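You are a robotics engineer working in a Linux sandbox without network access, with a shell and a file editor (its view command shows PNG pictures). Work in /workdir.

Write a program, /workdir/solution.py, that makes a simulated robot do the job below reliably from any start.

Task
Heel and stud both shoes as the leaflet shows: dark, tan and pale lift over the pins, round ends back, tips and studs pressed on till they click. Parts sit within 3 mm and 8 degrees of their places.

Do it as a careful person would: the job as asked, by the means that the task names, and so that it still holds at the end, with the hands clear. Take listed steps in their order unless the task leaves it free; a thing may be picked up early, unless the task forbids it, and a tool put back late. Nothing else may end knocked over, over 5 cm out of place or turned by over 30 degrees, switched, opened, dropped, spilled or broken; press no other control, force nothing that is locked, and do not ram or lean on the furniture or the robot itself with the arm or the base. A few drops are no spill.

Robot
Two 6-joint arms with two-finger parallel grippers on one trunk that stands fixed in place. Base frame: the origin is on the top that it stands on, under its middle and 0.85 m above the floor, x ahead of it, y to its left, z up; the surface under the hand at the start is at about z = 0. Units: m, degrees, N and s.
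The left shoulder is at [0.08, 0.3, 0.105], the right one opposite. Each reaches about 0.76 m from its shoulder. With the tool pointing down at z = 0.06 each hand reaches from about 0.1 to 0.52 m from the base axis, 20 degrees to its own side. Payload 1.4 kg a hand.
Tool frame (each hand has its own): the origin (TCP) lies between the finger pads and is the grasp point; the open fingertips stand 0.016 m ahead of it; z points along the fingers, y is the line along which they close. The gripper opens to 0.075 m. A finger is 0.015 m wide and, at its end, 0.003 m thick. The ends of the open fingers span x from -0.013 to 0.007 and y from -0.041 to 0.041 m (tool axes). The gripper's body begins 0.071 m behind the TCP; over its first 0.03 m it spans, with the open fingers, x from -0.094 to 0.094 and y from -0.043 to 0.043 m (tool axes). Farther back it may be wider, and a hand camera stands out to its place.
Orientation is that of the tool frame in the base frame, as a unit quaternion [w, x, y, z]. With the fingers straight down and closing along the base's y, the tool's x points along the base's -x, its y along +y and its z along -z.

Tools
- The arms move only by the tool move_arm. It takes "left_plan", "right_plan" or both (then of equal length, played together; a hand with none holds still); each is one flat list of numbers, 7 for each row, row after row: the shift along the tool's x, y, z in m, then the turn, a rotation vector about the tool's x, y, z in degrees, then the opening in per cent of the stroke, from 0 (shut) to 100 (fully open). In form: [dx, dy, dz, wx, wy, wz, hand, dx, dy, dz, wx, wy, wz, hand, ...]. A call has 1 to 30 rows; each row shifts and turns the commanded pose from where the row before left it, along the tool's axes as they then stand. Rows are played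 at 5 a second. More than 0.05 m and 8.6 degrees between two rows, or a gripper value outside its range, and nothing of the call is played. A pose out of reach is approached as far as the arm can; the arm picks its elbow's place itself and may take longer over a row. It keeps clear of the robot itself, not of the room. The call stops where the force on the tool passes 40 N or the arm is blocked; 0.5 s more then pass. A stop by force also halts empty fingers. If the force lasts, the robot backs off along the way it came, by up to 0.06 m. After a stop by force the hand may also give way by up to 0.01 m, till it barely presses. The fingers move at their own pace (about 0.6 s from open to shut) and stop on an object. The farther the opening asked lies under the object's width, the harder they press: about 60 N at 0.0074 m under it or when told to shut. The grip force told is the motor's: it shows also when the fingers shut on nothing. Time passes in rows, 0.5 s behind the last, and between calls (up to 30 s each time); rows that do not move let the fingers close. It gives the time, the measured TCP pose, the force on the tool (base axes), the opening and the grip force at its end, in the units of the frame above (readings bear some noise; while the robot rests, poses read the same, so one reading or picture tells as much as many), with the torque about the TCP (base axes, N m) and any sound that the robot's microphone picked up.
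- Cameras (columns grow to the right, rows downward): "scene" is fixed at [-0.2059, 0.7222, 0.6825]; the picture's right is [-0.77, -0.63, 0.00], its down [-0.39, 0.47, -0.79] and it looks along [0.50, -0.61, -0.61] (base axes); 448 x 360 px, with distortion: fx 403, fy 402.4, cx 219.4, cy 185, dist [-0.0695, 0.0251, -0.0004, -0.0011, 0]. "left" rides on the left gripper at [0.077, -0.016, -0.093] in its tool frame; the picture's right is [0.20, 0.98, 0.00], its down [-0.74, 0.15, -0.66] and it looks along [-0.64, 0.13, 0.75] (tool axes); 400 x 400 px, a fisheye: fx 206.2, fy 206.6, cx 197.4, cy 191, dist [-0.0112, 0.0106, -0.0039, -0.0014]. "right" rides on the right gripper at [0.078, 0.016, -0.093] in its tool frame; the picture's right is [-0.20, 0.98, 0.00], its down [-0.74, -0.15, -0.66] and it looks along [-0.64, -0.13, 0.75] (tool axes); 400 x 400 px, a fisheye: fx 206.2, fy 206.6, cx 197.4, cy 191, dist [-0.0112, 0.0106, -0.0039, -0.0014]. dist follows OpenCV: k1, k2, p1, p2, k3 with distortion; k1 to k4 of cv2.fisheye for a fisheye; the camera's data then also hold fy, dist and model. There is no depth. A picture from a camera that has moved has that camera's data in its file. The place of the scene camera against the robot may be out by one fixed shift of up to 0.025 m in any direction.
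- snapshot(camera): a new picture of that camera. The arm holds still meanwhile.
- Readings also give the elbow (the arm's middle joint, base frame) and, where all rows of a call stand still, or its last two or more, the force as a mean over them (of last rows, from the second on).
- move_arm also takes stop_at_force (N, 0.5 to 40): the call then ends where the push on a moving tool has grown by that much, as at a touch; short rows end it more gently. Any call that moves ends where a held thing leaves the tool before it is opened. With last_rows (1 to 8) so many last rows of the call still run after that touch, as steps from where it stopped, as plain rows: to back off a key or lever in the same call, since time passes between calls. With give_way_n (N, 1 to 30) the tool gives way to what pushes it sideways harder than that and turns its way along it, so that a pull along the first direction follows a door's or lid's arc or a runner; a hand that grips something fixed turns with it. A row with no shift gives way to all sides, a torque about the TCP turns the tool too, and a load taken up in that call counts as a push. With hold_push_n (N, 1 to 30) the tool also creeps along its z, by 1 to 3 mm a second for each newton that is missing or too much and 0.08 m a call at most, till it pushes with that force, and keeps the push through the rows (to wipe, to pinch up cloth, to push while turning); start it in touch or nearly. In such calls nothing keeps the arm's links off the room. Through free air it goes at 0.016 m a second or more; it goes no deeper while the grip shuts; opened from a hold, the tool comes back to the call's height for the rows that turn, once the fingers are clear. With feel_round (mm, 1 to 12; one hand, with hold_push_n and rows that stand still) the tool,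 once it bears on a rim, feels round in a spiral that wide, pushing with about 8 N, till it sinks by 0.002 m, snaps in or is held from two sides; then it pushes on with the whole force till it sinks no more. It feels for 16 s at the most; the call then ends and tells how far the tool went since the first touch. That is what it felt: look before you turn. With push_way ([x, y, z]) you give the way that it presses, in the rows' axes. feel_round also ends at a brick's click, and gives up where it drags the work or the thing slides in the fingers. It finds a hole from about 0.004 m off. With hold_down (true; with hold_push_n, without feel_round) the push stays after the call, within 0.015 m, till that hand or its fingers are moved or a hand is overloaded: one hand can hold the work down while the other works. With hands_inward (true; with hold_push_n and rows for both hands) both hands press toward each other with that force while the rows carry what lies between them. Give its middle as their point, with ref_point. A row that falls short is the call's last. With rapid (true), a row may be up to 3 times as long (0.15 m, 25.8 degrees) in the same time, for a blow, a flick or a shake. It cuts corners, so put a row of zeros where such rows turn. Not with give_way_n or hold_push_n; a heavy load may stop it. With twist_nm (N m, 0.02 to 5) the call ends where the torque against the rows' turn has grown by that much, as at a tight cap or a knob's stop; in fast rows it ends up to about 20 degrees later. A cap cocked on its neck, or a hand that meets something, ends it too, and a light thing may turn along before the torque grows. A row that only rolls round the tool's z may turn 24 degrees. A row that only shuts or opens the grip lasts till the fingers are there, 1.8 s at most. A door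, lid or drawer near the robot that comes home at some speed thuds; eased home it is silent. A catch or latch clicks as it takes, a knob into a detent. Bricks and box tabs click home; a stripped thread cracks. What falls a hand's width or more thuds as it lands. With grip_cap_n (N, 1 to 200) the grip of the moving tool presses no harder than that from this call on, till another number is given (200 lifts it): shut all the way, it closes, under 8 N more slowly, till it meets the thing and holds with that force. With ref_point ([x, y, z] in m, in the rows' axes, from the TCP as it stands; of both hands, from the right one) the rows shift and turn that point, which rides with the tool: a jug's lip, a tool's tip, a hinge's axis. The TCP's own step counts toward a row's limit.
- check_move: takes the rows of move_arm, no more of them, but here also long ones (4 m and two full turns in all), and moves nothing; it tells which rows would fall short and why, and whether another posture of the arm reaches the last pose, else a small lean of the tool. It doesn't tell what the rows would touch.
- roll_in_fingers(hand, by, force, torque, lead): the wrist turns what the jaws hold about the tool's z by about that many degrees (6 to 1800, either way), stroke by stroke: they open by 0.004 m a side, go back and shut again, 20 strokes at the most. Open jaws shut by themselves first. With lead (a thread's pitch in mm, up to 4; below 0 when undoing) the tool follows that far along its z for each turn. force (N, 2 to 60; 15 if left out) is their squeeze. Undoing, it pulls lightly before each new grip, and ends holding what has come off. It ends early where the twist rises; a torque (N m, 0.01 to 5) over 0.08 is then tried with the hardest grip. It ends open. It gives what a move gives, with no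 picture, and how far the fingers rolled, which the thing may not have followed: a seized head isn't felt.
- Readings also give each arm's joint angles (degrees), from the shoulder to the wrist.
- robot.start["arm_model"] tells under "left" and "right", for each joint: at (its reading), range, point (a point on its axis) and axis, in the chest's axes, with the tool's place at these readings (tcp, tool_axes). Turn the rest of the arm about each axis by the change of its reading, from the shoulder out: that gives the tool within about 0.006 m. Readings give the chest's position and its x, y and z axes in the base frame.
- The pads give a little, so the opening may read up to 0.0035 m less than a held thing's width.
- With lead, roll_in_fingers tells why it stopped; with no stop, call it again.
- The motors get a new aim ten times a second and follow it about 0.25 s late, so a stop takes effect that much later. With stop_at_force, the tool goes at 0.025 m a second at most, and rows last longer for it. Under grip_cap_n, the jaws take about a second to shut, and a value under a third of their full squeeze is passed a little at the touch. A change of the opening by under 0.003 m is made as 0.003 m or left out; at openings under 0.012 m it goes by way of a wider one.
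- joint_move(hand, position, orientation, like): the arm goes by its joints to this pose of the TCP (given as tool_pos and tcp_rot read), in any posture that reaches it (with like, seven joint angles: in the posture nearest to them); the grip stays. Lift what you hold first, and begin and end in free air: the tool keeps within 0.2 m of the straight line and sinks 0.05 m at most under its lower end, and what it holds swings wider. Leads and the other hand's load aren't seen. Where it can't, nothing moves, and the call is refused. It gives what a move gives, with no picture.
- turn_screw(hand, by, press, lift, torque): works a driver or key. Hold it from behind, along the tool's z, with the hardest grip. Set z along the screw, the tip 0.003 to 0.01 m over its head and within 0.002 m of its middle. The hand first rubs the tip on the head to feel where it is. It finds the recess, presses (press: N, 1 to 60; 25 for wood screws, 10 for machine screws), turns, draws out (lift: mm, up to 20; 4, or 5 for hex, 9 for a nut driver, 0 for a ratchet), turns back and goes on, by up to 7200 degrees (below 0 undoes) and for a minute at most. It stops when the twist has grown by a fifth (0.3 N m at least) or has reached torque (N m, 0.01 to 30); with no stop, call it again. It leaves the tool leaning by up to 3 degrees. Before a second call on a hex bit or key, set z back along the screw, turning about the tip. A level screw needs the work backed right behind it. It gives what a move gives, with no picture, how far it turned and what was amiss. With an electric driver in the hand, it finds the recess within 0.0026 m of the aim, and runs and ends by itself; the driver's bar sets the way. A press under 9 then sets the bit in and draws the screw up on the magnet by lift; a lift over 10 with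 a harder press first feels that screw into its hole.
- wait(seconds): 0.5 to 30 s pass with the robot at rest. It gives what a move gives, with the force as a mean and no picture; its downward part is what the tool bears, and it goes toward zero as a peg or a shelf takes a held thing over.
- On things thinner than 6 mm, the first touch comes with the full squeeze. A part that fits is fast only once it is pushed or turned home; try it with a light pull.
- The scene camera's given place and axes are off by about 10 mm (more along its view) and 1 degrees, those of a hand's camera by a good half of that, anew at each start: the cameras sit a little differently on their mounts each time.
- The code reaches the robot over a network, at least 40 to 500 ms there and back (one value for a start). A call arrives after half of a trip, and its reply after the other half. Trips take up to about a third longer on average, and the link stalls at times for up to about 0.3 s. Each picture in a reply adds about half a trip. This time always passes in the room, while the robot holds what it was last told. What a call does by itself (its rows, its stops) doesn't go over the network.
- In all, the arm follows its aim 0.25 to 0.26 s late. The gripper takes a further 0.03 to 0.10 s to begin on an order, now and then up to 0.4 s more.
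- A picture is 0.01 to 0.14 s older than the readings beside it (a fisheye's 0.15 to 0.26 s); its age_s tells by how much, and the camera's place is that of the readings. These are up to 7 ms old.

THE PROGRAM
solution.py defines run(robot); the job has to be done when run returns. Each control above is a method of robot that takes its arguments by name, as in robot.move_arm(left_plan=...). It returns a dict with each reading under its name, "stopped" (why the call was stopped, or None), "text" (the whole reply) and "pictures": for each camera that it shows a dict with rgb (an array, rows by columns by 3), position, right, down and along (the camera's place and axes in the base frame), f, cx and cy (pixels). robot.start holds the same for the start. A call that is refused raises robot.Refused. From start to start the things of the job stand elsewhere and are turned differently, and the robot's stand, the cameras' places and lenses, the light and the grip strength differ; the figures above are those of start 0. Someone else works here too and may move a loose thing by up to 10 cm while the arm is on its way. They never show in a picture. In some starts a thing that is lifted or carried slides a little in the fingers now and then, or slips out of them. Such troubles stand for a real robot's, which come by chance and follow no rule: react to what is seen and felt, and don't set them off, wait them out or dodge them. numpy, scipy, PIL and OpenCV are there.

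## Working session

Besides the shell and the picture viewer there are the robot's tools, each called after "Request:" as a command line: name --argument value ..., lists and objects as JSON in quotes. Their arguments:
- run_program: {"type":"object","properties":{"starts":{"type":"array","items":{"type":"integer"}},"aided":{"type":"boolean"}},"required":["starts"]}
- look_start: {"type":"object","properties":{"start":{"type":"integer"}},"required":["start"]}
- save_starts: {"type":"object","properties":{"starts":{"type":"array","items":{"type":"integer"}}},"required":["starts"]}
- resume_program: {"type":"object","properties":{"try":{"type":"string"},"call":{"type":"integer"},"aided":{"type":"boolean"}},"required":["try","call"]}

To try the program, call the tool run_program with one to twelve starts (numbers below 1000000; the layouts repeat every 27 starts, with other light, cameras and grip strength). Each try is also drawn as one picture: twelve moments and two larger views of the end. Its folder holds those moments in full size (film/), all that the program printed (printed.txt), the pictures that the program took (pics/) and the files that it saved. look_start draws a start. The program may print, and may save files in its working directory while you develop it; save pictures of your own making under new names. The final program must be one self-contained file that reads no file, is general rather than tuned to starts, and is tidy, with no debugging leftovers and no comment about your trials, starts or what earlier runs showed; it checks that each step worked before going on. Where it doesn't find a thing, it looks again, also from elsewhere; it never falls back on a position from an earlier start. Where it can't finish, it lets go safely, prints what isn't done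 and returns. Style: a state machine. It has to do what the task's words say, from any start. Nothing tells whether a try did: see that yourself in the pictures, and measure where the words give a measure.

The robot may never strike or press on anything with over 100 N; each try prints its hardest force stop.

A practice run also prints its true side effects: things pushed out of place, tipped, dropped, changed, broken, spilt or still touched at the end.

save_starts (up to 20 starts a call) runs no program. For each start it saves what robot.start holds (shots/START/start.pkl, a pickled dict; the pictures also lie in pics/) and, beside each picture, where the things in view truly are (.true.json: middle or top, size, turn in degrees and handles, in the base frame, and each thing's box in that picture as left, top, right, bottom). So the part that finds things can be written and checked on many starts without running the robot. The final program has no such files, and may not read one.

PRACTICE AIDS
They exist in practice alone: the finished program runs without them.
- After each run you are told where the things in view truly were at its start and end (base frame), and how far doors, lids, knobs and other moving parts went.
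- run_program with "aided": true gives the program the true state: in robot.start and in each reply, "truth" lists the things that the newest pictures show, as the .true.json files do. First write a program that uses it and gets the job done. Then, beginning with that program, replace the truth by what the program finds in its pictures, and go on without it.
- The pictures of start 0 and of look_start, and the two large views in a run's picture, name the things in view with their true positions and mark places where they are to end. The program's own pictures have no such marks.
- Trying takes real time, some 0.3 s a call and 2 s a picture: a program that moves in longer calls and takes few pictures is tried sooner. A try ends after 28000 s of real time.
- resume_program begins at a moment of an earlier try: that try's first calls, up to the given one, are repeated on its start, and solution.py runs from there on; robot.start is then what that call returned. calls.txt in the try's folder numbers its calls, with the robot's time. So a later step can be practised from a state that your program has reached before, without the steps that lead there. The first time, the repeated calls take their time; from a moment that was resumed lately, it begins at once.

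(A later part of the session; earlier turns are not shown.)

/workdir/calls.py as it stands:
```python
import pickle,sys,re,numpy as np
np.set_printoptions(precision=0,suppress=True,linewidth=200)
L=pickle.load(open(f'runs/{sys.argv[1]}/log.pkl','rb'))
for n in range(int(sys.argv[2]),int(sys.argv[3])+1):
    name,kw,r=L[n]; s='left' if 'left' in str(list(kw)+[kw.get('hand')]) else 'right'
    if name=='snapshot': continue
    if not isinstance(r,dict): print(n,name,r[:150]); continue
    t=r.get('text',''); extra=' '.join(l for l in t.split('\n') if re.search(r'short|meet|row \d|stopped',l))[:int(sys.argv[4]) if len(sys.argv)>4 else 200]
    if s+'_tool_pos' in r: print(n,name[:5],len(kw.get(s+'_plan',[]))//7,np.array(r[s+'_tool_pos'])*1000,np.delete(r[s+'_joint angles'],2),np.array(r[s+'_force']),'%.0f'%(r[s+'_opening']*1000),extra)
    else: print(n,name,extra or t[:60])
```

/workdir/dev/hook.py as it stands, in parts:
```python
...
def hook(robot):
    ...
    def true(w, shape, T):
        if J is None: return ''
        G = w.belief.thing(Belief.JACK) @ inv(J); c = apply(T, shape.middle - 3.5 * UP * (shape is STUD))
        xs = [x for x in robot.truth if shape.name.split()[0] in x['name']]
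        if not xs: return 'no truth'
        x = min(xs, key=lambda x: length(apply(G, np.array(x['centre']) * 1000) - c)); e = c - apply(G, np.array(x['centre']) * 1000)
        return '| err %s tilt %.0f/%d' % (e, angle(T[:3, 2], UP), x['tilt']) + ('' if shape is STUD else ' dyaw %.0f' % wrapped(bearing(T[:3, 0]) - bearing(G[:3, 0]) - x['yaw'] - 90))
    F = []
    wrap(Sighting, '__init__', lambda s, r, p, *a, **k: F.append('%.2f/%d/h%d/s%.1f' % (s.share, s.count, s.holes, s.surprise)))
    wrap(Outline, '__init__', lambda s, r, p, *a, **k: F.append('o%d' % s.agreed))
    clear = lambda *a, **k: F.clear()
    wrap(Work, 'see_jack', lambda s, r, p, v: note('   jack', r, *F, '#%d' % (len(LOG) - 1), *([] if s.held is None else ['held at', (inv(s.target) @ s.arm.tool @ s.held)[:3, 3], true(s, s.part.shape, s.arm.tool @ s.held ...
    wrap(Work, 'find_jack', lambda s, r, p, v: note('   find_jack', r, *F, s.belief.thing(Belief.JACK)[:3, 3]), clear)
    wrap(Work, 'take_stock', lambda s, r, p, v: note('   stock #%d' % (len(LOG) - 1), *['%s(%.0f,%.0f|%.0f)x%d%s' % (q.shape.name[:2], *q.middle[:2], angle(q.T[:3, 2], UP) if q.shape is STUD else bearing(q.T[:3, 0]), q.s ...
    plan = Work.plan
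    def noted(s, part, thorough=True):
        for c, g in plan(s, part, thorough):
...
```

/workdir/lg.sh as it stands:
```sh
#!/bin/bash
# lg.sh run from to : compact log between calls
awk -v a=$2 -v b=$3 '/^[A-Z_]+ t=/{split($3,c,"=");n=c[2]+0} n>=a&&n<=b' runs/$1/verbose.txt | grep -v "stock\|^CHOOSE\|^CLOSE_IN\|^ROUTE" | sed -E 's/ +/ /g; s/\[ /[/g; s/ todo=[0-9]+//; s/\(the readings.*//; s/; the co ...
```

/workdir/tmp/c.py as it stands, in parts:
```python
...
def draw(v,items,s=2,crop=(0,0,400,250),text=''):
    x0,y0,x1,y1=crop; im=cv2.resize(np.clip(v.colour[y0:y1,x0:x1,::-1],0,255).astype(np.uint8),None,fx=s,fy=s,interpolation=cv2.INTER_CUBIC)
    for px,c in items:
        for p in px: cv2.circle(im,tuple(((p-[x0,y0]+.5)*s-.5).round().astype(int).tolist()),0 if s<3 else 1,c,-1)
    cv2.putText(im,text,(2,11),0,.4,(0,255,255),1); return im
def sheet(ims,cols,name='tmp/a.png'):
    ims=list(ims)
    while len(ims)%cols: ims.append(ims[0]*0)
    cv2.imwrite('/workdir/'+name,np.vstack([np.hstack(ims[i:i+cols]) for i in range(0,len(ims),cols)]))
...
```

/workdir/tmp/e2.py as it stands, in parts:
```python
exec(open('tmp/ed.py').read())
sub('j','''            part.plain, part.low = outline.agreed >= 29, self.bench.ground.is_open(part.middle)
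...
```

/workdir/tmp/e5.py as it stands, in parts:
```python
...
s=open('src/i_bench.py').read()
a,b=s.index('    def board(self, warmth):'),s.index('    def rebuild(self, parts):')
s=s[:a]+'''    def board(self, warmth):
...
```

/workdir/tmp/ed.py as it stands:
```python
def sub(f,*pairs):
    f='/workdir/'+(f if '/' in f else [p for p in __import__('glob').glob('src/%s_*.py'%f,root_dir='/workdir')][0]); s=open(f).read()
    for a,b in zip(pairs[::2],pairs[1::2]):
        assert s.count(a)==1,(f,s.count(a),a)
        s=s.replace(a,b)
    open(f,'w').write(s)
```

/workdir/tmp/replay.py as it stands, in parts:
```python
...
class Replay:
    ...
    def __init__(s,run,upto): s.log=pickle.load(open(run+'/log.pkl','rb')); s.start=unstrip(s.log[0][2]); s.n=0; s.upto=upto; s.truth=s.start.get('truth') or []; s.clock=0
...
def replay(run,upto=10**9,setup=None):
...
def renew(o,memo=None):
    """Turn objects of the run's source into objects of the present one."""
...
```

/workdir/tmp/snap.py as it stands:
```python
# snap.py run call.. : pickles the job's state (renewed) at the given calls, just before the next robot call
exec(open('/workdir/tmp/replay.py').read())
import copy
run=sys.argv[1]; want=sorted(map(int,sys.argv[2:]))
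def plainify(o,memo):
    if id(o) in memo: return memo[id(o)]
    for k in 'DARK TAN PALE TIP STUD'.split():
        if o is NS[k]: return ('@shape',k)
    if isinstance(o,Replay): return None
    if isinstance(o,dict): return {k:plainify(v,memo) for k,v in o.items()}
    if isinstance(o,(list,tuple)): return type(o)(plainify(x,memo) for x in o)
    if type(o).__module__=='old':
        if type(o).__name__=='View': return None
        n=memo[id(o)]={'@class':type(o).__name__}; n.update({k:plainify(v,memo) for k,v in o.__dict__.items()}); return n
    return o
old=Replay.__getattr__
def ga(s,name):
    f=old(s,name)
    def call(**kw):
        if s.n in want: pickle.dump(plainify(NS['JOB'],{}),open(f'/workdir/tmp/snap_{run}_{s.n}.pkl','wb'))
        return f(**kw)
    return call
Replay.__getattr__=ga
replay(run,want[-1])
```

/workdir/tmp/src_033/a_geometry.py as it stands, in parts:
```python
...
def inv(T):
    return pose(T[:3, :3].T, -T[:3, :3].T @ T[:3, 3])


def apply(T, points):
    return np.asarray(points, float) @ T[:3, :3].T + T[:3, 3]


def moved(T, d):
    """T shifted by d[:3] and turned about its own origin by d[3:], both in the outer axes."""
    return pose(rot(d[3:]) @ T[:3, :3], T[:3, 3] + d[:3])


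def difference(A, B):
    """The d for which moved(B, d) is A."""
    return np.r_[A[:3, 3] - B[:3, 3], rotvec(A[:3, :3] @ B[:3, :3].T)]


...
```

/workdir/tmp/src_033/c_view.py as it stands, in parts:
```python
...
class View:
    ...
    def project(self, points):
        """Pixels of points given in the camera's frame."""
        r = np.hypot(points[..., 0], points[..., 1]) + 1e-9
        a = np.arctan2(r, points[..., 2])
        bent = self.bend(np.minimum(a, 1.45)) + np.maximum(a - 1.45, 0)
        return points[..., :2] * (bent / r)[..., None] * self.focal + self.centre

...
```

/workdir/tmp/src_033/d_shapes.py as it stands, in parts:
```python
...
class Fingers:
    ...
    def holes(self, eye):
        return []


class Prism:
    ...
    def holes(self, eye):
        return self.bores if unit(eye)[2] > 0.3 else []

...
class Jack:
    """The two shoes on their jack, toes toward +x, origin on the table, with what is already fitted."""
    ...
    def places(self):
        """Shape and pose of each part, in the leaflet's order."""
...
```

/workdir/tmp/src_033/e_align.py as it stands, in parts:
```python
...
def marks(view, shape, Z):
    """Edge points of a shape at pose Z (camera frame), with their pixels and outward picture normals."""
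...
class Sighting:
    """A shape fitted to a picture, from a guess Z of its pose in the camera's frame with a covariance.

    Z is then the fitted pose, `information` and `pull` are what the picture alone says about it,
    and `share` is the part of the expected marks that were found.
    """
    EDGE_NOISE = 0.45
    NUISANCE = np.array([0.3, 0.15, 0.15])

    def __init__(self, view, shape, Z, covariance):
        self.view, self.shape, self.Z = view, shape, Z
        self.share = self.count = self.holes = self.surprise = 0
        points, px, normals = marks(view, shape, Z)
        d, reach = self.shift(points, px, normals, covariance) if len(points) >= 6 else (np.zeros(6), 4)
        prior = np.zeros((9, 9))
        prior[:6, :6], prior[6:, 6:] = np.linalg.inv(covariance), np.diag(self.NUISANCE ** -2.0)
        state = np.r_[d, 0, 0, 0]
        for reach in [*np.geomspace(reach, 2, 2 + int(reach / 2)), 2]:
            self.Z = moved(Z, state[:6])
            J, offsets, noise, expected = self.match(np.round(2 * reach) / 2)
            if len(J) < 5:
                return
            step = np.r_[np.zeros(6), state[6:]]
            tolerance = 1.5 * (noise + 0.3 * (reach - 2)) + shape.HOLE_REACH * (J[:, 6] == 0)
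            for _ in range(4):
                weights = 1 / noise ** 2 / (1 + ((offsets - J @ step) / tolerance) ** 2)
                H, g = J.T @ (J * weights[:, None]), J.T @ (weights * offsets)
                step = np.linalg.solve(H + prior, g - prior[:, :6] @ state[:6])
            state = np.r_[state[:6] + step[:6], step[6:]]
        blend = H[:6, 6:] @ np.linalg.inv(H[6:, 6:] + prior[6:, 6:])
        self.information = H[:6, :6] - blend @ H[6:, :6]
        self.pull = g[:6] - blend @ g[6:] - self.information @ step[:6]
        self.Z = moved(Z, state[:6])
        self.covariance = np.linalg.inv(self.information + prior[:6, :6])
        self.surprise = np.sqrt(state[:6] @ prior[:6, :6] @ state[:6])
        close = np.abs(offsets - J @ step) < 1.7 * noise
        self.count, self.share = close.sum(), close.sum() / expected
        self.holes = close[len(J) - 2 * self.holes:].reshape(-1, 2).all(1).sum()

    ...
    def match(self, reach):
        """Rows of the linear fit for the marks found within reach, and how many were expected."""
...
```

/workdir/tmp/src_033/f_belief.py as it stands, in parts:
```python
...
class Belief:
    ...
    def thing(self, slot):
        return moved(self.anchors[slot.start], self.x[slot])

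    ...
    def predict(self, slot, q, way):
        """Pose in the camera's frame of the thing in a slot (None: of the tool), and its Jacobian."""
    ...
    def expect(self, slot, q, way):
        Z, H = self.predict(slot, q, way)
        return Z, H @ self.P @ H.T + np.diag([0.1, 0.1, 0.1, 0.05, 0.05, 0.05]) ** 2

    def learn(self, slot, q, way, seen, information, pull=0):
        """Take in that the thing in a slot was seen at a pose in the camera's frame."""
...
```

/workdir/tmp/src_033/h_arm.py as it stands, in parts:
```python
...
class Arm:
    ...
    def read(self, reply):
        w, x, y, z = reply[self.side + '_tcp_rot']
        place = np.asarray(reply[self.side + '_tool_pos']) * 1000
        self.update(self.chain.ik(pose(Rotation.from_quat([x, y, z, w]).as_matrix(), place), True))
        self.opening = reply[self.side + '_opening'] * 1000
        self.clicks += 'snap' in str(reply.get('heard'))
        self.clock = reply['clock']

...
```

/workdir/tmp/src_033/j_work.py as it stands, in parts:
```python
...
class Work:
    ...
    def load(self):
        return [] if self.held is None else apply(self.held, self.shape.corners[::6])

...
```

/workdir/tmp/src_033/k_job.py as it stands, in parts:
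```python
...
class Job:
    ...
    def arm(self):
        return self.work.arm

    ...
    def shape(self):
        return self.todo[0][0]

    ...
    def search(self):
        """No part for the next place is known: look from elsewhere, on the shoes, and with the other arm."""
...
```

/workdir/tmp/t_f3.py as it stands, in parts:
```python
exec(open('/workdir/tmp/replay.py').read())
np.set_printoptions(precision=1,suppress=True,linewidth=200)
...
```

```bash
cd /workdir && ./lg.sh 033_start57 312 346 200; grep -A8 "^CALIBRATE" runs/030_start57/verbose.txt | grep -v stock | tail -9 | cut -c1-200; python3 calls.py 033_start57 352 376 200;  python3 calls.py 033_start36 709 730 200
```

```text
VERIFY t=387 call=312
 jack True 0.95/41/h4/s0.7 #313
 in_place True 0.89/42/h0/s1.3 #313 | err [1.3 0.1 -0. ] tilt 0/0 dyaw 0
ADVANCE t=387 call=313
CHANGE_OVER t=387 call=313
 PARK [299.5 319.9 150. ]
CALIBRATE t=392 call=316
 find_jack False 0.55/48/h0/s3.1 0.48/43/h0/s4.7 0.46/41/h1/s4.1 0.48/46/h1/s4.0 [235. 94. 0.]
 find_jack True 0.93/75/h0/s2.8 [245. 66.9 -0. ]
 jack True 0.63/39/h0/s4.0 #330
 jack True 0.77/70/h0/s4.0 #334
SURVEY t=413 call=334
REACH t=430 call=346
 plan stud [267.5 -197.4 19.5] 0:390/35
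 locate True o33 #352 [268. -195.3 23.3] off [-1.2 -3.2 49.7] | err [13.5 -12.7 3.9] tilt 0/0
CALIBRATE t=1183 call=902 todo=1
   find_jack True 0.80/79/h1/s0.8 [247.7  52.2   0. ]
   jack True 0.75/54/h1/s1.4 #909 held at [-56.5 -94.7  38. ] | err [-0.6  1.3 -1.4] tilt 3/7
   jack True 0.76/39/h1/s2.0 #912 held at [-56.5   1.5  65.8] | err [ 1.8  0.7 -0.5] tilt 5/2
ROUTE t=1195 call=912 todo=1
   measure True o13 #913 open 16.8 [-2.4  0.3  9.3] slant 30
CARRY t=1195 call=913 todo=1
   measure True o8 o10 o15 o10 o8 #917 open 16.8 [-1.8  0.   8.5] slant 31
   jack True 0.65/55/h1/s1.3 #917 held at [ 0.6  2.  20.3] | err [ 2.1  0.7 -1. ] tilt 13/11
353 move_ 5 [ 264. -185.   47.] [ 26. -31. 150.  25.  85.  -0.] [ 0. -2.  2.] 35 
355 move_ 6 [ 272. -184.   36.] [ 26. -30. 153.  19.  86.   0.] [-2. -0.  7.] 35 
356 move_ 4 [ 269. -182.   66.] [ 26. -32. 147.  28.  85.   0.] [-1. -1. -3.] 35 
357 check_move every row is in reach
358 check_move every row is in reach
359 move_ 6 [ 356. -246.   71.] [ 10. -15. 135.  24.  90.   6.] [-3.  1. -1.] 35 
360 joint 0 [ 356. -246.   71.] [ 10. -15. 135.  24.  90.   6.] [-3.  0. -2.] 35 
362 move_ 5 [ 355. -240.   35.] [ 10. -12. 141.  14.  90.   6.] [ 1. -1.  3.] 35 
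365 move_ 5 [ 358. -244.   18.] [ 10.  -9. 144.   9.  90.   6.] [2. 0. 6.] 35 
368 move_ 4 [ 353. -243.   18.] [ 10. -10. 144.   9.  90.   6.] [ 4. -0. -0.] 35 
371 move_ 4 [ 358. -243.   26.] [ 10. -11. 143.  10.  90.   7.] [-0.  2. -2.] 35 
373 move_ 4 [ 357. -242.   25.] [ 10. -11. 144.   9.  90.   7.] [3. 0. 1.] 35 
375 move_ 1 [ 358. -241.   26.] [ 10. -11. 144.   9.  90.   7.] [3. 0. 1.] 0 
376 move_ 1 [ 358. -241.   26.] [ 10. -11. 144.   9.  90.   7.] [2. 0. 0.] 35 
710 move_ 5 [ 168. -260.   38.] [ 25.  10. 128.  72.  93.  -2.] [-0.  1.  2.] 35 
712 move_ 7 [ 167. -261.   25.] [ 25.  12. 129.  69.  93.  -2.] [ 1.  2. 10.] 35 
713 move_ 4 [ 167. -261.   55.] [ 25.   8. 126.  77.  93.  -2.] [-0.  1. -2.] 35 
714 check_move every row is in reach
715 check_move every row is in reach
716 move_ 18 [ 169. -263.   71.] [  3. -11. 132.  74.  85.  23.] [0. 2. 2.] 35 
717 joint 0 [ 169. -263.   70.] [  3. -11. 132.  74.  85.  23.] [-0.  0.  2.] 35 
719 move_ 5 [ 168. -264.   33.] [  3.  -8. 138.  64.  85.  23.] [1. 1. 2.] 35 
721 move_ 6 [ 168. -264.   22.] [  3.  -6. 140.  61.  85.  22.] [-0. -0. 10.] 35 
723 move_ 5 [ 166. -263.   20.] [  3.  -5. 140.  61.  85.  22.] [ 4. -3. 12.] 35 
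725 move_ 4 [ 166. -263.   20.] [  3.  -5. 140.  61.  85.  22.] [ 2. -0. 10.] 35 
727 move_ 4 [ 165. -262.   20.] [  3.  -5. 140.  61.  85.  22.] [ 3. -4. 11.] 35 
729 move_ 4 [ 164. -266.   50.] [  3.  -9. 136.  70.  86.  23.] [ 0.  0. -2.] 35 
730 check_move every row is in reach
```

```bash
cd /workdir && cat > tmp/t_f4.py <<'EOF'
exec(open('/workdir/tmp/replay.py').read())
np.set_printoptions(precision=2,suppress=True,linewidth=200)
ims=[]
def setup(N):
    W=N['Work']; s0=W.sight; f0=W.see_fingers
    def fingers(s,view):
        f0(s,view); print('fingers',s.arm.side,s.belief.x[36:42])
    W.see_fingers=fingers
    def sight(s,slot,shape,view,share):
        before=s.belief.expect(slot,s.arm.q,s.arm.way)[0]
        r=s0(s,slot,shape,view,share)
        if s.arm.side=='right' and slot.start==42 and (r or s.arm.robot.n>325):
            print('  ',s.arm.robot.n,r,'mount',s.belief.x[36:42],'off',s.belief.x[:6],'stand',s.belief.x[30:36])
            Z=s.belief.expect(slot,s.arm.q,s.arm.way)[0]
            it=[]
            for ZZ,c in ((before,(255,0,0)),(Z,(0,255,0))):
                it.append((N['marks'](view,shape,ZZ)[1],c))
                hs=shape.holes(inv(ZZ)[:3,3])
                if len(hs): it.append((view.project(apply(ZZ,np.array(hs).mean(1))),c))
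            ims.append(draw(view,it,1.8,text=str(s.arm.robot.n)))
        return r
    W.sight=sight
job=replay(sys.argv[1],int(sys.argv[2]),setup)
sheet(ims[:6],2)
EOF
time python3 tmp/t_f4.py 033_start57 465
```

```text
fingers left [-1.67  4.05 -9.67 -0.12  0.05  0.21]
fingers right [  0.9   -3.29 -13.1    0.19  -0.19   0.16]
   326 True mount [  1.11  -2.74 -13.17   0.4   -0.28   0.08] off [-0.12 -0.28 -0.42  0.81  1.65 -0.1 ] stand [ 2.   -1.45  7.96 -0.18 -1.34 -0.  ]
   330 True mount [  1.46  -3.72 -13.66  -0.02  -0.45  -0.11] off [-0.13  1.18 -0.22  0.27  0.89 -1.54] stand [ 2.45 -1.67  9.   -0.45 -1.9  -0.  ]
   334 True mount [  1.59  -4.06 -13.86  -0.16  -0.45  -0.23] off [-0.19  1.64 -0.42 -0.34  1.57 -2.83] stand [ 1.27 -1.95 13.09 -0.55 -0.82 -0.  ]
   431 True mount [  1.74  -4.38 -14.04  -0.26  -0.65  -0.3 ] off [-0.55  1.85 -0.57  0.51  2.   -3.5 ] stand [ 1.54 -2.84 12.79  0.16 -0.29 -0.  ]
   434 True mount [  1.82  -4.75 -14.05  -0.37  -0.56  -0.35] off [-0.56  2.18 -0.66  0.41  2.01 -3.61] stand [ 0.7  -3.11 12.65  0.21 -0.48 -0.  ]
   437 True mount [  1.85  -4.78 -14.08  -0.39  -0.55  -0.36] off [-0.55  2.3  -0.66  0.35  1.99 -3.62] stand [ 0.54 -3.27 12.61  0.21 -0.55 -0.  ]
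   442 False mount [  1.85  -4.78 -14.08  -0.39  -0.55  -0.36] off [-0.55  2.3  -0.66  0.35  1.99 -3.62] stand [ 0.54 -3.27 12.61  0.21 -0.55 -0.  ]
   442 False mount [  1.85  -4.78 -14.08  -0.39  -0.55  -0.36] off [-0.55  2.3  -0.66  0.35  1.99 -3.62] stand [ 0.54 -3.27 12.61  0.21 -0.55 -0.  ]
   451 False mount [  1.85  -4.78 -14.08  -0.39  -0.55  -0.36] off [-0.55  2.3  -0.66  0.35  1.99 -3.62] stand [ 0.54 -3.27 12.61  0.21 -0.55 -0.  ]
   451 True mount [  1.73  -4.91 -14.08  -0.4   -0.41  -0.34] off [-0.57  2.34 -0.6   0.38  1.91 -3.84] stand [ 1.   -3.46 12.46  0.26 -0.67 -0.  ]
   455 True mount [  1.37  -5.2  -14.05  -0.53  -0.32  -0.2 ] off [-0.62  2.36 -0.02 -1.34  1.92 -4.97] stand [ 1.8  -3.48  9.78  0.09 -0.79 -0.  ]
   460 True mount [  1.32  -5.01 -14.06  -0.44  -0.35  -0.18] off [-0.65  2.48  0.18 -1.94  1.73 -5.03] stand [ 1.91 -3.64  8.65  0.08 -0.89 -0.  ]
   464 True mount [  1.29  -4.91 -13.68  -0.36  -0.16  -0.16] off [-0.74  2.07  0.19 -1.5   1.65 -5.25] stand [ 2.08 -4.11  6.21  0.   -1.08 -0.  ]
real	0m53.504s
user	0m51.991s
sys	0m2.184s
```

View /workdir/tmp/a.png

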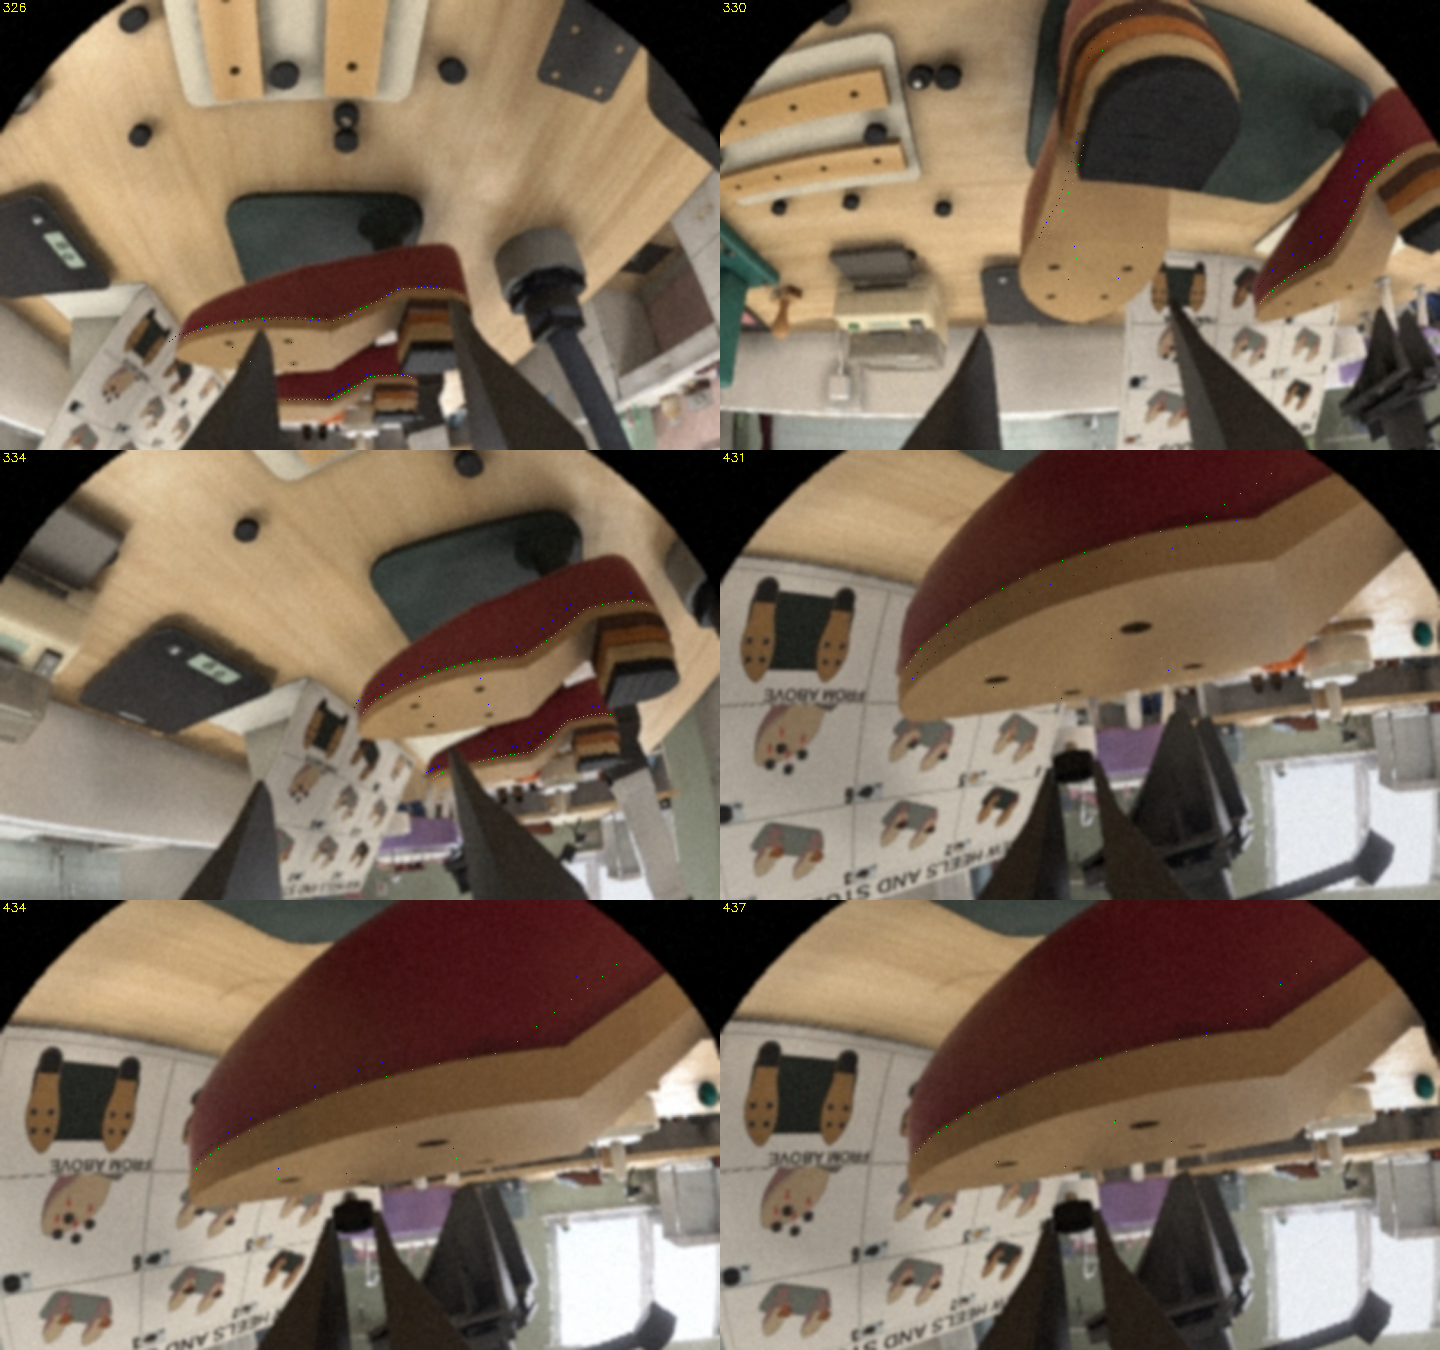

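```bash
cd /workdir && cat > tmp/t_h1.py <<'EOF'
import re,glob,collections,numpy as np
C=collections.Counter(); bad=collections.defaultdict(list); cal=[]
for f in sorted(glob.glob('runs/03[0-3]_start*/verbose.txt')):
    run=f.split('/')[1]; state=''; todo=16; cur=None
    for l in open(f):
        m=re.match(r'([A-Z_]+) t=\d+ call=(\d+) todo=(\d+)',l)
        if m:
            if cur is not None: cal.append((run,todo,cur)); cur=None
            state,todo=m[1],int(m[3])
            if state=='CALIBRATE': cur=[]
            continue
        m=re.match(r'\s+(find_)?jack (True|False) .*?([\d.]+)/(\d+)/h(\d)/s([\d.]+) (#(\d+)|\[)',l)
        if not m: continue
        if cur is not None: cur.append(('F' if m[2]=='False' else '')+m[3][1:]+'h'+m[5]); continue
        if state in('CARRY','FIT'):
            e=re.search(r'err \[([^\]]*)\]',l); e=np.linalg.norm(np.array(e[1].split(),float)[:2]) if e else -1
            key=('stud' if todo<=8 else 'heel', 'last' if todo in(1,5) else '', m[2], min(int(m[5]),2))
            C[key]+=1
            if todo<=8 and todo not in (1,5) and (m[5]=='0' or m[2]=='False') or todo>8 and m[2]=='False': bad[run].append('%s:%d:%.0f%s'%(m[8],todo,e,m[2][0]))
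for k in sorted(C): print(k,C[k])
for r,v in bad.items(): print(r,v[:12])
for run,todo,c in cal:
    if sum(int(x[-1]) for x in c if x[0]!='F')<4 and todo>3 or len(c)>4: print(run,todo,c)
print(len(cal))
EOF
python3 tmp/t_h1.py; sed -n '/    def edges(self, px/,$p' src/c_view.py
```

```text
('heel', '', 'True', 1) 1
('heel', '', 'True', 2) 1888
('stud', '', 'False', 0) 2
('stud', '', 'True', 0) 16
('stud', '', 'True', 1) 142
('stud', '', 'True', 2) 880
('stud', 'last', 'True', 0) 152
('stud', 'last', 'True', 1) 222
030_start56 ['690:2:2T']
030_start57 ['349:8:6F', '352:8:2T', '355:8:4T', '358:8:3T']
030_start59 ['702:2:4T']
030_start69 ['617:2:1T']
031_start87 ['692:2:1T']
031_start91 ['658:2:2T']
031_start95 ['433:6:2T']
032_start110 ['836:2:1T']
032_start114 ['789:2:3T']
032_start83 ['873:2:2T']
032_start95 ['647:2:0T']
033_start57 ['431:8:15T', '434:8:15T', '437:8:14T', '442:8:16F']
030_start57 8 ['F.49h0', '.93h0', '.71h0', '.83h0']
030_start70 16 ['.92h1', 'F.43h1', '.80h5', '.89h8', '.82h5']
033_start57 8 ['F.48h1', '.93h0', '.63h0', '.77h0']
125
    def edges(self, px, normals, reach, contrast):
        """Offset along its normal of the best edge near each pixel, and that edge's strength."""
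        t = np.arange(-reach - 3, reach + 3.1, 0.5)
        along = normals[:, ::-1] * [-1, 1]
        spread = np.array([-0.8, 0, 0.8])[:, None] * along[:, None, None]
        profile = self.sample(px[:, None, None] + t[:, None, None] * normals[:, None, None] + spread).mean(2)
        step = contrast(profile[:, 3:-7], profile[:, 7:-3], profile[:, :-10], profile[:, 10:]) / self.light
        t, middle = t[6:-6], step[:, 1:-1]
        peak = (middle >= step[:, :-2]) & (middle > step[:, 2:]) & (middle > 0.04)
        score = peak * np.sqrt(np.maximum(middle, 0)) * np.exp(-0.5 * (t / (0.8 * reach)) ** 2)
        i, k = np.arange(len(px)), score.argmax(1)
        a, b, c = step[i, k], step[i, k + 1], step[i, k + 2]
        found = score[i, k] > 0
        return t[k] + found * 0.25 * (a - c) / np.minimum(a - 2 * b + c, -1e-6), found * b

    def spot(self, rim, reach):
        """Offset of a dark spot from the place of its expected rim, or None."""
        middle = rim.mean(0)
        half = np.abs(rim - middle).max(0) + 2.5
        at = middle
        for grow in (reach, reach / 2, 0, 0):
            size = np.ceil(half + grow).astype(int)
            grid = np.mgrid[-size[0]:size[0] + 1, -size[1]:size[1] + 1].reshape(2, -1).T
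            radius = length(grid / (half + grow))
            window = grid[radius <= 1] + at
            seen = self.within(window)
            if seen.mean() < (0.6 if grow else 0.97):
                return None
            grey = self.sample(window[seen], self.grey)
            ground = np.median(grey[radius[radius <= 1][seen] > 0.7])
            dark = np.maximum(1 - grey / ground, 0)
            if dark.max() < 0.17:
                return None
            weight = np.maximum(dark - 0.35 * dark.max(), 0)
            at = weight @ window[seen] / weight.sum()
        if length(at - middle) > reach + 1 or weight[radius[radius <= 1][seen] > 0.8].sum() > 0.12 * weight.sum():
            return None
        return at - middle
```

```bash
cd /workdir && cat > tmp/e3.py <<'EOF'
exec(open('tmp/ed.py').read())
sub('e','''    Z is then the fitted pose, `information` and `pull` are what the picture alone says about it,
    and `share` is the part of the expected marks that were found.
''','''    The search begins at the guess moved by `start`.  Z is then the fitted pose, `information` and `pull`
    are what the picture alone says about it, and `share` is the part of the expected marks that were found.
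''','''    def __init__(self, view, shape, Z, covariance):
        self.view, self.shape, self.Z = view, shape, Z
        self.share = self.count = self.holes = self.surprise = 0
        points, px, normals = marks(view, shape, Z)
''','''    def __init__(self, view, shape, Z, covariance, start=np.zeros(6)):
        self.view, self.shape, self.Z = view, shape, moved(Z, start)
        self.share = self.count = self.holes = self.surprise = 0
        points, px, normals = marks(view, shape, self.Z)
''','state = np.r_[d, 0, 0, 0]','state = np.r_[start + d, 0, 0, 0]')
EOF
python3 tmp/e3.py; cat > tmp/t_f5.py <<'EOF'
exec(open('/workdir/tmp/replay.py').read())
np.set_printoptions(precision=2,suppress=True,linewidth=200)
def setup(N):
    def sight(s,slot,shape,view,share):
        arm=s.arm; Z,C=s.belief.expect(slot,arm.q,arm.way)
        fit=Sighting(view,shape,Z,C); txt=lambda f:'%.2f/%d/h%d/s%.1f'%(f.share,f.count,f.holes,f.surprise)
        if slot.start==42 and arm.side=='right':
            t=time.time()
            fits=[Sighting(view,shape,Z,C,d) for d in np.random.default_rng(0).multivariate_normal(np.zeros(6),2*C,16)] if fit.holes<2 and fit.share>.55 else []
            fits.sort(key=lambda f:-(f.count+4*f.holes))
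            print(arm.robot.n,txt(fit),'|',*map(txt,fits[:7]),'%.1fs'%(time.time()-t))
            fit=max([fit]+fits,key=lambda f:f.count+4*f.holes)
        good = fit.share > share and fit.count >= 12 and fit.surprise < 6
        if good:
            s.belief.learn(slot, arm.q, arm.way, fit.Z, fit.information, fit.pull); view.pose = arm.camera
            if slot.start==42 and arm.side=='right': print('     off',s.belief.x[:6],'stand',s.belief.x[30:36],s.belief.thing(slot)[:3,3])
        return good
    N['Work'].sight=sight
job=replay(sys.argv[1],int(sys.argv[2]),setup)
EOF
time python3 tmp/t_f5.py 033_start57 335
```

```text
321 0.55/48/h0/s3.1 | 0.0s
321 0.48/43/h0/s4.7 | 0.0s
321 0.46/41/h1/s4.1 | 0.0s
321 0.48/46/h1/s4.0 | 0.0s
326 0.93/75/h0/s2.8 | 0.93/75/h0/s2.8 0.93/75/h0/s2.8 0.93/75/h0/s2.8 0.93/75/h0/s2.8 0.93/75/h0/s2.8 0.93/75/h0/s2.8 0.93/75/h0/s2.8 0.5s
     off [-0.12 -0.28 -0.42  0.81  1.65 -0.1 ] stand [ 2.   -1.45  7.96 -0.18 -1.34 -0.  ] [245.04  66.89  -0.  ]
330 0.63/39/h0/s4.0 | 0.63/39/h0/s4.0 0.63/39/h0/s4.0 0.67/39/h0/s4.0 0.63/39/h0/s4.0 0.63/39/h0/s4.0 0.63/39/h0/s4.0 0.63/39/h0/s4.0 0.4s
     off [-0.13  1.18 -0.22  0.27  0.89 -1.54] stand [ 2.45 -1.67  9.   -0.45 -1.9  -0.  ] [242.46  69.23  -0.  ]
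334 0.77/70/h0/s4.0 | 0.78/72/h0/s4.0 0.78/71/h0/s4.0 0.78/71/h0/s4.0 0.77/70/h0/s4.0 0.77/70/h0/s4.0 0.77/70/h0/s4.0 0.77/70/h0/s4.0 0.4s
     off [-0.19  1.59 -0.4  -0.33  1.56 -2.84] stand [ 1.36 -1.92 12.89 -0.56 -0.82 -0.  ] [245.8   70.48  -0.  ]
real	0m32.257s
user	0m31.218s
sys	0m0.439s
```

```bash
cd /workdir && cat > tmp/t_f6.py <<'EOF'
exec(open('/workdir/tmp/replay.py').read())
np.set_printoptions(precision=2,suppress=True,linewidth=200)
keep=[]
def setup(N):
    s0=N['Work'].sight
    def sight(s,slot,shape,view,share):
        arm=s.arm; Z,C=s.belief.expect(slot,arm.q,arm.way)
        if slot.start==42 and arm.side=='right' and arm.robot.n>322: keep.append((arm.robot.n,renew(view),Z,C,renew(shape),arm.q.copy()))
        return s0(s,slot,shape,view,share)
    N['Work'].sight=sight
job=replay('033_start57',440,setup)
pickle.dump([(n,v.__dict__,Z,C,q) for n,v,Z,C,sh,q in keep],open('tmp/keep57.pkl','wb'))
EOF
python3 tmp/t_f6.py; cat > tmp/t_f7.py <<'EOF'
exec(open('/workdir/tmp/c.py').read())
txt=lambda f:'%.2f/%d/h%d/s%.1f'%(f.share,f.count,f.holes,f.surprise)
jack=Jack(); jack.fitted=jack.places()[:8]
for n,d,Z,C,q in pickle.load(open('tmp/keep57.pkl','rb'))[:4]:
    v=object.__new__(View); v.__dict__=d
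    print(n,q,np.sqrt(np.diag(C)))
    W=C+np.diag([6,6,6,2,2,2.])**2
    fits=[Sighting(v,jack,moved(Z,d),np.diag([3,3,3,1,1,1.])**2) for d in np.random.default_rng(0).multivariate_normal(np.zeros(6),W,150)]
    fits.sort(key=lambda f:-(f.count+4*f.holes))
    for f in fits[:3]: e=difference(f.Z,Z); print('  ',txt(f),e,'mahal %.1f'%np.sqrt(e@np.linalg.solve(C,e)))
    print('  rank of good',[txt(f) for f in fits[3:60:8]])
EOF
python3 tmp/t_f7.py
```

```text
326 [ 30.05 -18.12 105.38  82.89  63.94 -67.42] [27.65 19.45 17.16  1.94  4.34  3.87]
   0.94/76/h0/s8.9 [ 7.7   1.43 22.29 -1.51  2.8   0.16] mahal 2.6
   0.93/75/h0/s5.8 [ 9.31  1.4  19.23 -1.3   3.18  0.21] mahal 2.4
   0.91/75/h0/s4.5 [11.39  1.07 19.16 -1.16  3.88  0.38] mahal 2.5
  rank of good ['0.91/74/h0/s8.0', '0.75/64/h2/s6.4', '0.74/63/h1/s8.2', '0.60/50/h2/s7.1', '0.65/54/h0/s5.7', '0.62/50/h0/s6.9', '0.52/43/h0/s6.1', '0.37/32/h2/s3.6']
330 [ 65.51 -11.52 100.1   67.71 112.77  45.69] [10.62  4.5   4.85  0.8   0.71  1.66]
   0.73/47/h4/s9.1 [ -5.13  17.39 -11.22   0.8    0.85   2.19] mahal 10.2
   0.73/46/h4/s5.5 [ -5.49  17.39 -12.36   0.89   0.77   2.06] mahal 10.6
   0.77/46/h4/s6.0 [ -4.88  17.45 -11.74   0.88   1.16   2.25] mahal 10.4
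  rank of good ['0.77/46/h4/s8.0', '0.62/42/h0/s4.3', '0.54/41/h0/s6.9', '0.54/41/h0/s3.5', '0.61/41/h0/s5.8', '0.70/40/h0/s6.5', '0.68/40/h0/s2.4', '0.61/40/h0/s8.0']
334 [ 22.61 -11.92  99.35  65.09  62.95 -39.33] [3.2  2.08 2.22 0.31 0.38 0.35]
   0.78/78/h4/s7.7 [  2.03   9.71 -15.09   1.44   1.3    1.99] mahal 14.3
   0.78/78/h4/s5.6 [  2.12   9.76 -15.81   1.52   1.38   2.02] mahal 14.7
   0.78/78/h4/s6.2 [  2.46   9.83 -14.8    1.41   1.36   2.05] mahal 14.3
  rank of good ['0.78/78/h4/s7.0', '0.78/78/h4/s7.2', '0.77/77/h4/s6.0', '0.78/77/h4/s5.2', '0.77/77/h4/s4.0', '0.77/77/h4/s5.6', '0.77/77/h3/s5.2', '0.78/78/h2/s6.9']
431 [62.04 23.08 78.59 24.49 87.88  3.73] [3.03 2.87 2.44 0.46 0.28 0.3 ]
   0.93/27/h4/s5.0 [  6.55   3.68 -15.3    1.13   0.35   1.51] mahal 10.0
   0.93/27/h4/s5.0 [  6.99   3.06 -14.54   0.88   0.43   1.76] mahal 10.7
   0.93/27/h4/s3.5 [  5.92   4.64 -16.49   1.48   0.33   1.24] mahal 9.7
  rank of good ['0.93/27/h4/s5.9', '0.93/27/h4/s5.1', '0.93/27/h4/s4.7', '0.93/27/h4/s5.2', '0.86/25/h2/s4.9', '0.83/24/h1/s4.3', '0.77/23/h1/s4.1', '0.75/18/h1/s5.9']
```

```bash
cd /workdir && cat > tmp/t_f8.py <<'EOF'
exec(open('/workdir/tmp/replay.py').read())
np.set_printoptions(precision=2,suppress=True,linewidth=200)
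keep=[]
def setup(N):
    s0=N['Work'].sight
    def sight(s,slot,shape,view,share):
        arm=s.arm; r=s0(s,slot,shape,view,share)
        if slot.start==42 and arm.side=='right' and r: keep.append((arm.robot.n,view,s.belief.expect(slot,arm.q,arm.way)[0],arm.q.copy(),arm.way.copy()))
        return r
    N['Work'].sight=sight
job=replay('033_start57',990,setup); b=job.arm.belief
print(b.x[:42].reshape(-1,6), b.thing(slice(42,48))[:3,3]); b.x[24:30]=0
ims=[]; jack=Jack(); jack.fitted=jack.places()[:8]
for n,v,Z,q,way in keep[:14]:
    Z2=b.predict(slice(42,48),q,way)[0]; print(n,q,way,difference(Z2,Z))
    if n<335:
        it=[]
        for ZZ,c in ((Z,(255,0,0)),(Z2,(0,255,0))):
            it.append((marks(v,jack,ZZ)[1],c)); it.append((v.project(apply(ZZ,np.array(jack.holes(inv(ZZ)[:3,3])).mean(1))),c))
        ims.append(draw(v,it,4,(80,110,300,250) if n==326 else (160,60,380,200),text=str(n)))
sheet(ims,2)
EOF
time python3 tmp/t_f8.py
```

```text
[[ -0.61   0.7   -0.25   0.6    1.61  -5.06]
 [  0.     0.07   0.08   0.09   0.17  -0.  ]
 [  0.     0.    -0.     0.2    0.46  -0.  ]
 [ -0.15  -0.05  -0.03  -0.06  -0.07  -0.05]
 [ -0.02  -0.03  -0.07  -0.08  -0.03   0.1 ]
 [  8.76  -3.22  -2.63   0.3   -1.56  -0.  ]
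 [  0.75  -4.31 -15.39  -0.25  -0.13  -0.02]] [245.16  45.9    0.05]
326 [ 30.05 -18.12 105.38  82.89  63.94 -67.42] [ 1.    1.    1.   -1.   -0.27  1.  ] [  2.73  -1.67 -22.53   1.18   0.99   1.52]
330 [ 65.51 -11.52 100.1   67.71 112.77  45.69] [-0.52  1.   -1.   -1.    0.2  -0.03] [-11.96   5.65 -10.36   1.37   1.18   0.08]
334 [ 22.61 -11.92  99.35  65.09  62.95 -39.33] [ 1.    0.71 -1.   -1.   -1.    0.92] [ -6.     3.9  -17.19   1.92   0.75   1.01]
431 [62.04 23.08 78.59 24.49 87.88  3.73] [ 1.  1. -1.  1.  1.  1.] [  8.26   8.01 -16.08   1.42   0.64   1.69]
434 [61.58 22.99 81.58 21.99 88.15  4.08] [-1.  1. -1.  1.  1.  1.] [  6.73   4.58 -15.13   1.5    0.67   1.22]
437 [61.91 21.69 82.75 21.06 87.74  4.03] [ 1.  1. -1.  1. -1. -1.] [  5.92   4.67 -14.57   1.44   0.61   1.16]
451 [61.42 37.35 51.28 52.13 88.28  3.59] [-1.    1.   -1.    1.    1.   -0.06] [-3.32  3.87 -3.81 -0.36  0.55 -0.25]
455 [ 40.12 -22.2  108.48  60.04  75.11 -12.41] [ 1.    1.    1.   -1.   -0.05  1.  ] [-0.11 -0.09 -5.36  0.53 -0.29  0.03]
460 [ 32.02 -21.04 107.68  81.77  62.17 -60.95] [ 1.    1.   -1.   -1.   -0.16  1.  ] [ 0.99  0.47 -3.21  0.05 -0.08  0.14]
464 [ 67.32 -13.61  98.55  71.32 114.07  51.7 ] [-1.    0.09 -1.   -1.   -0.07 -0.78] [-1.46  0.46  0.81 -0.15 -0.75 -0.2 ]
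469 [62.99 23.66 63.86 46.28 86.82  5.63] [-1.    1.   -1.    0.81 -1.   -1.  ] [-0.06 -1.25  0.81 -0.38 -0.24 -0.04]
473 [ 48.05 -13.94 107.15  41.34  87.65   5.92] [-0.35  1.   -1.   -1.    1.    1.  ] [-0.49 -0.41 -0.97  0.07 -0.05 -0.15]
513 [62.54 27.32 67.43 38.17 87.74  6.12] [ 1.   1.  -1.   0.7  1.   1. ] [ 0.04 -1.33  1.17 -0.47 -0.14  0.05]
516 [61.96 26.94 70.38 36.51 87.92  6.22] [-1.    1.   -1.    0.08  1.    1.  ] [ 0.31 -1.28  0.64 -0.33 -0.13  0.06]
real	2m34.987s
user	2m20.069s
sys	0m11.725s
```

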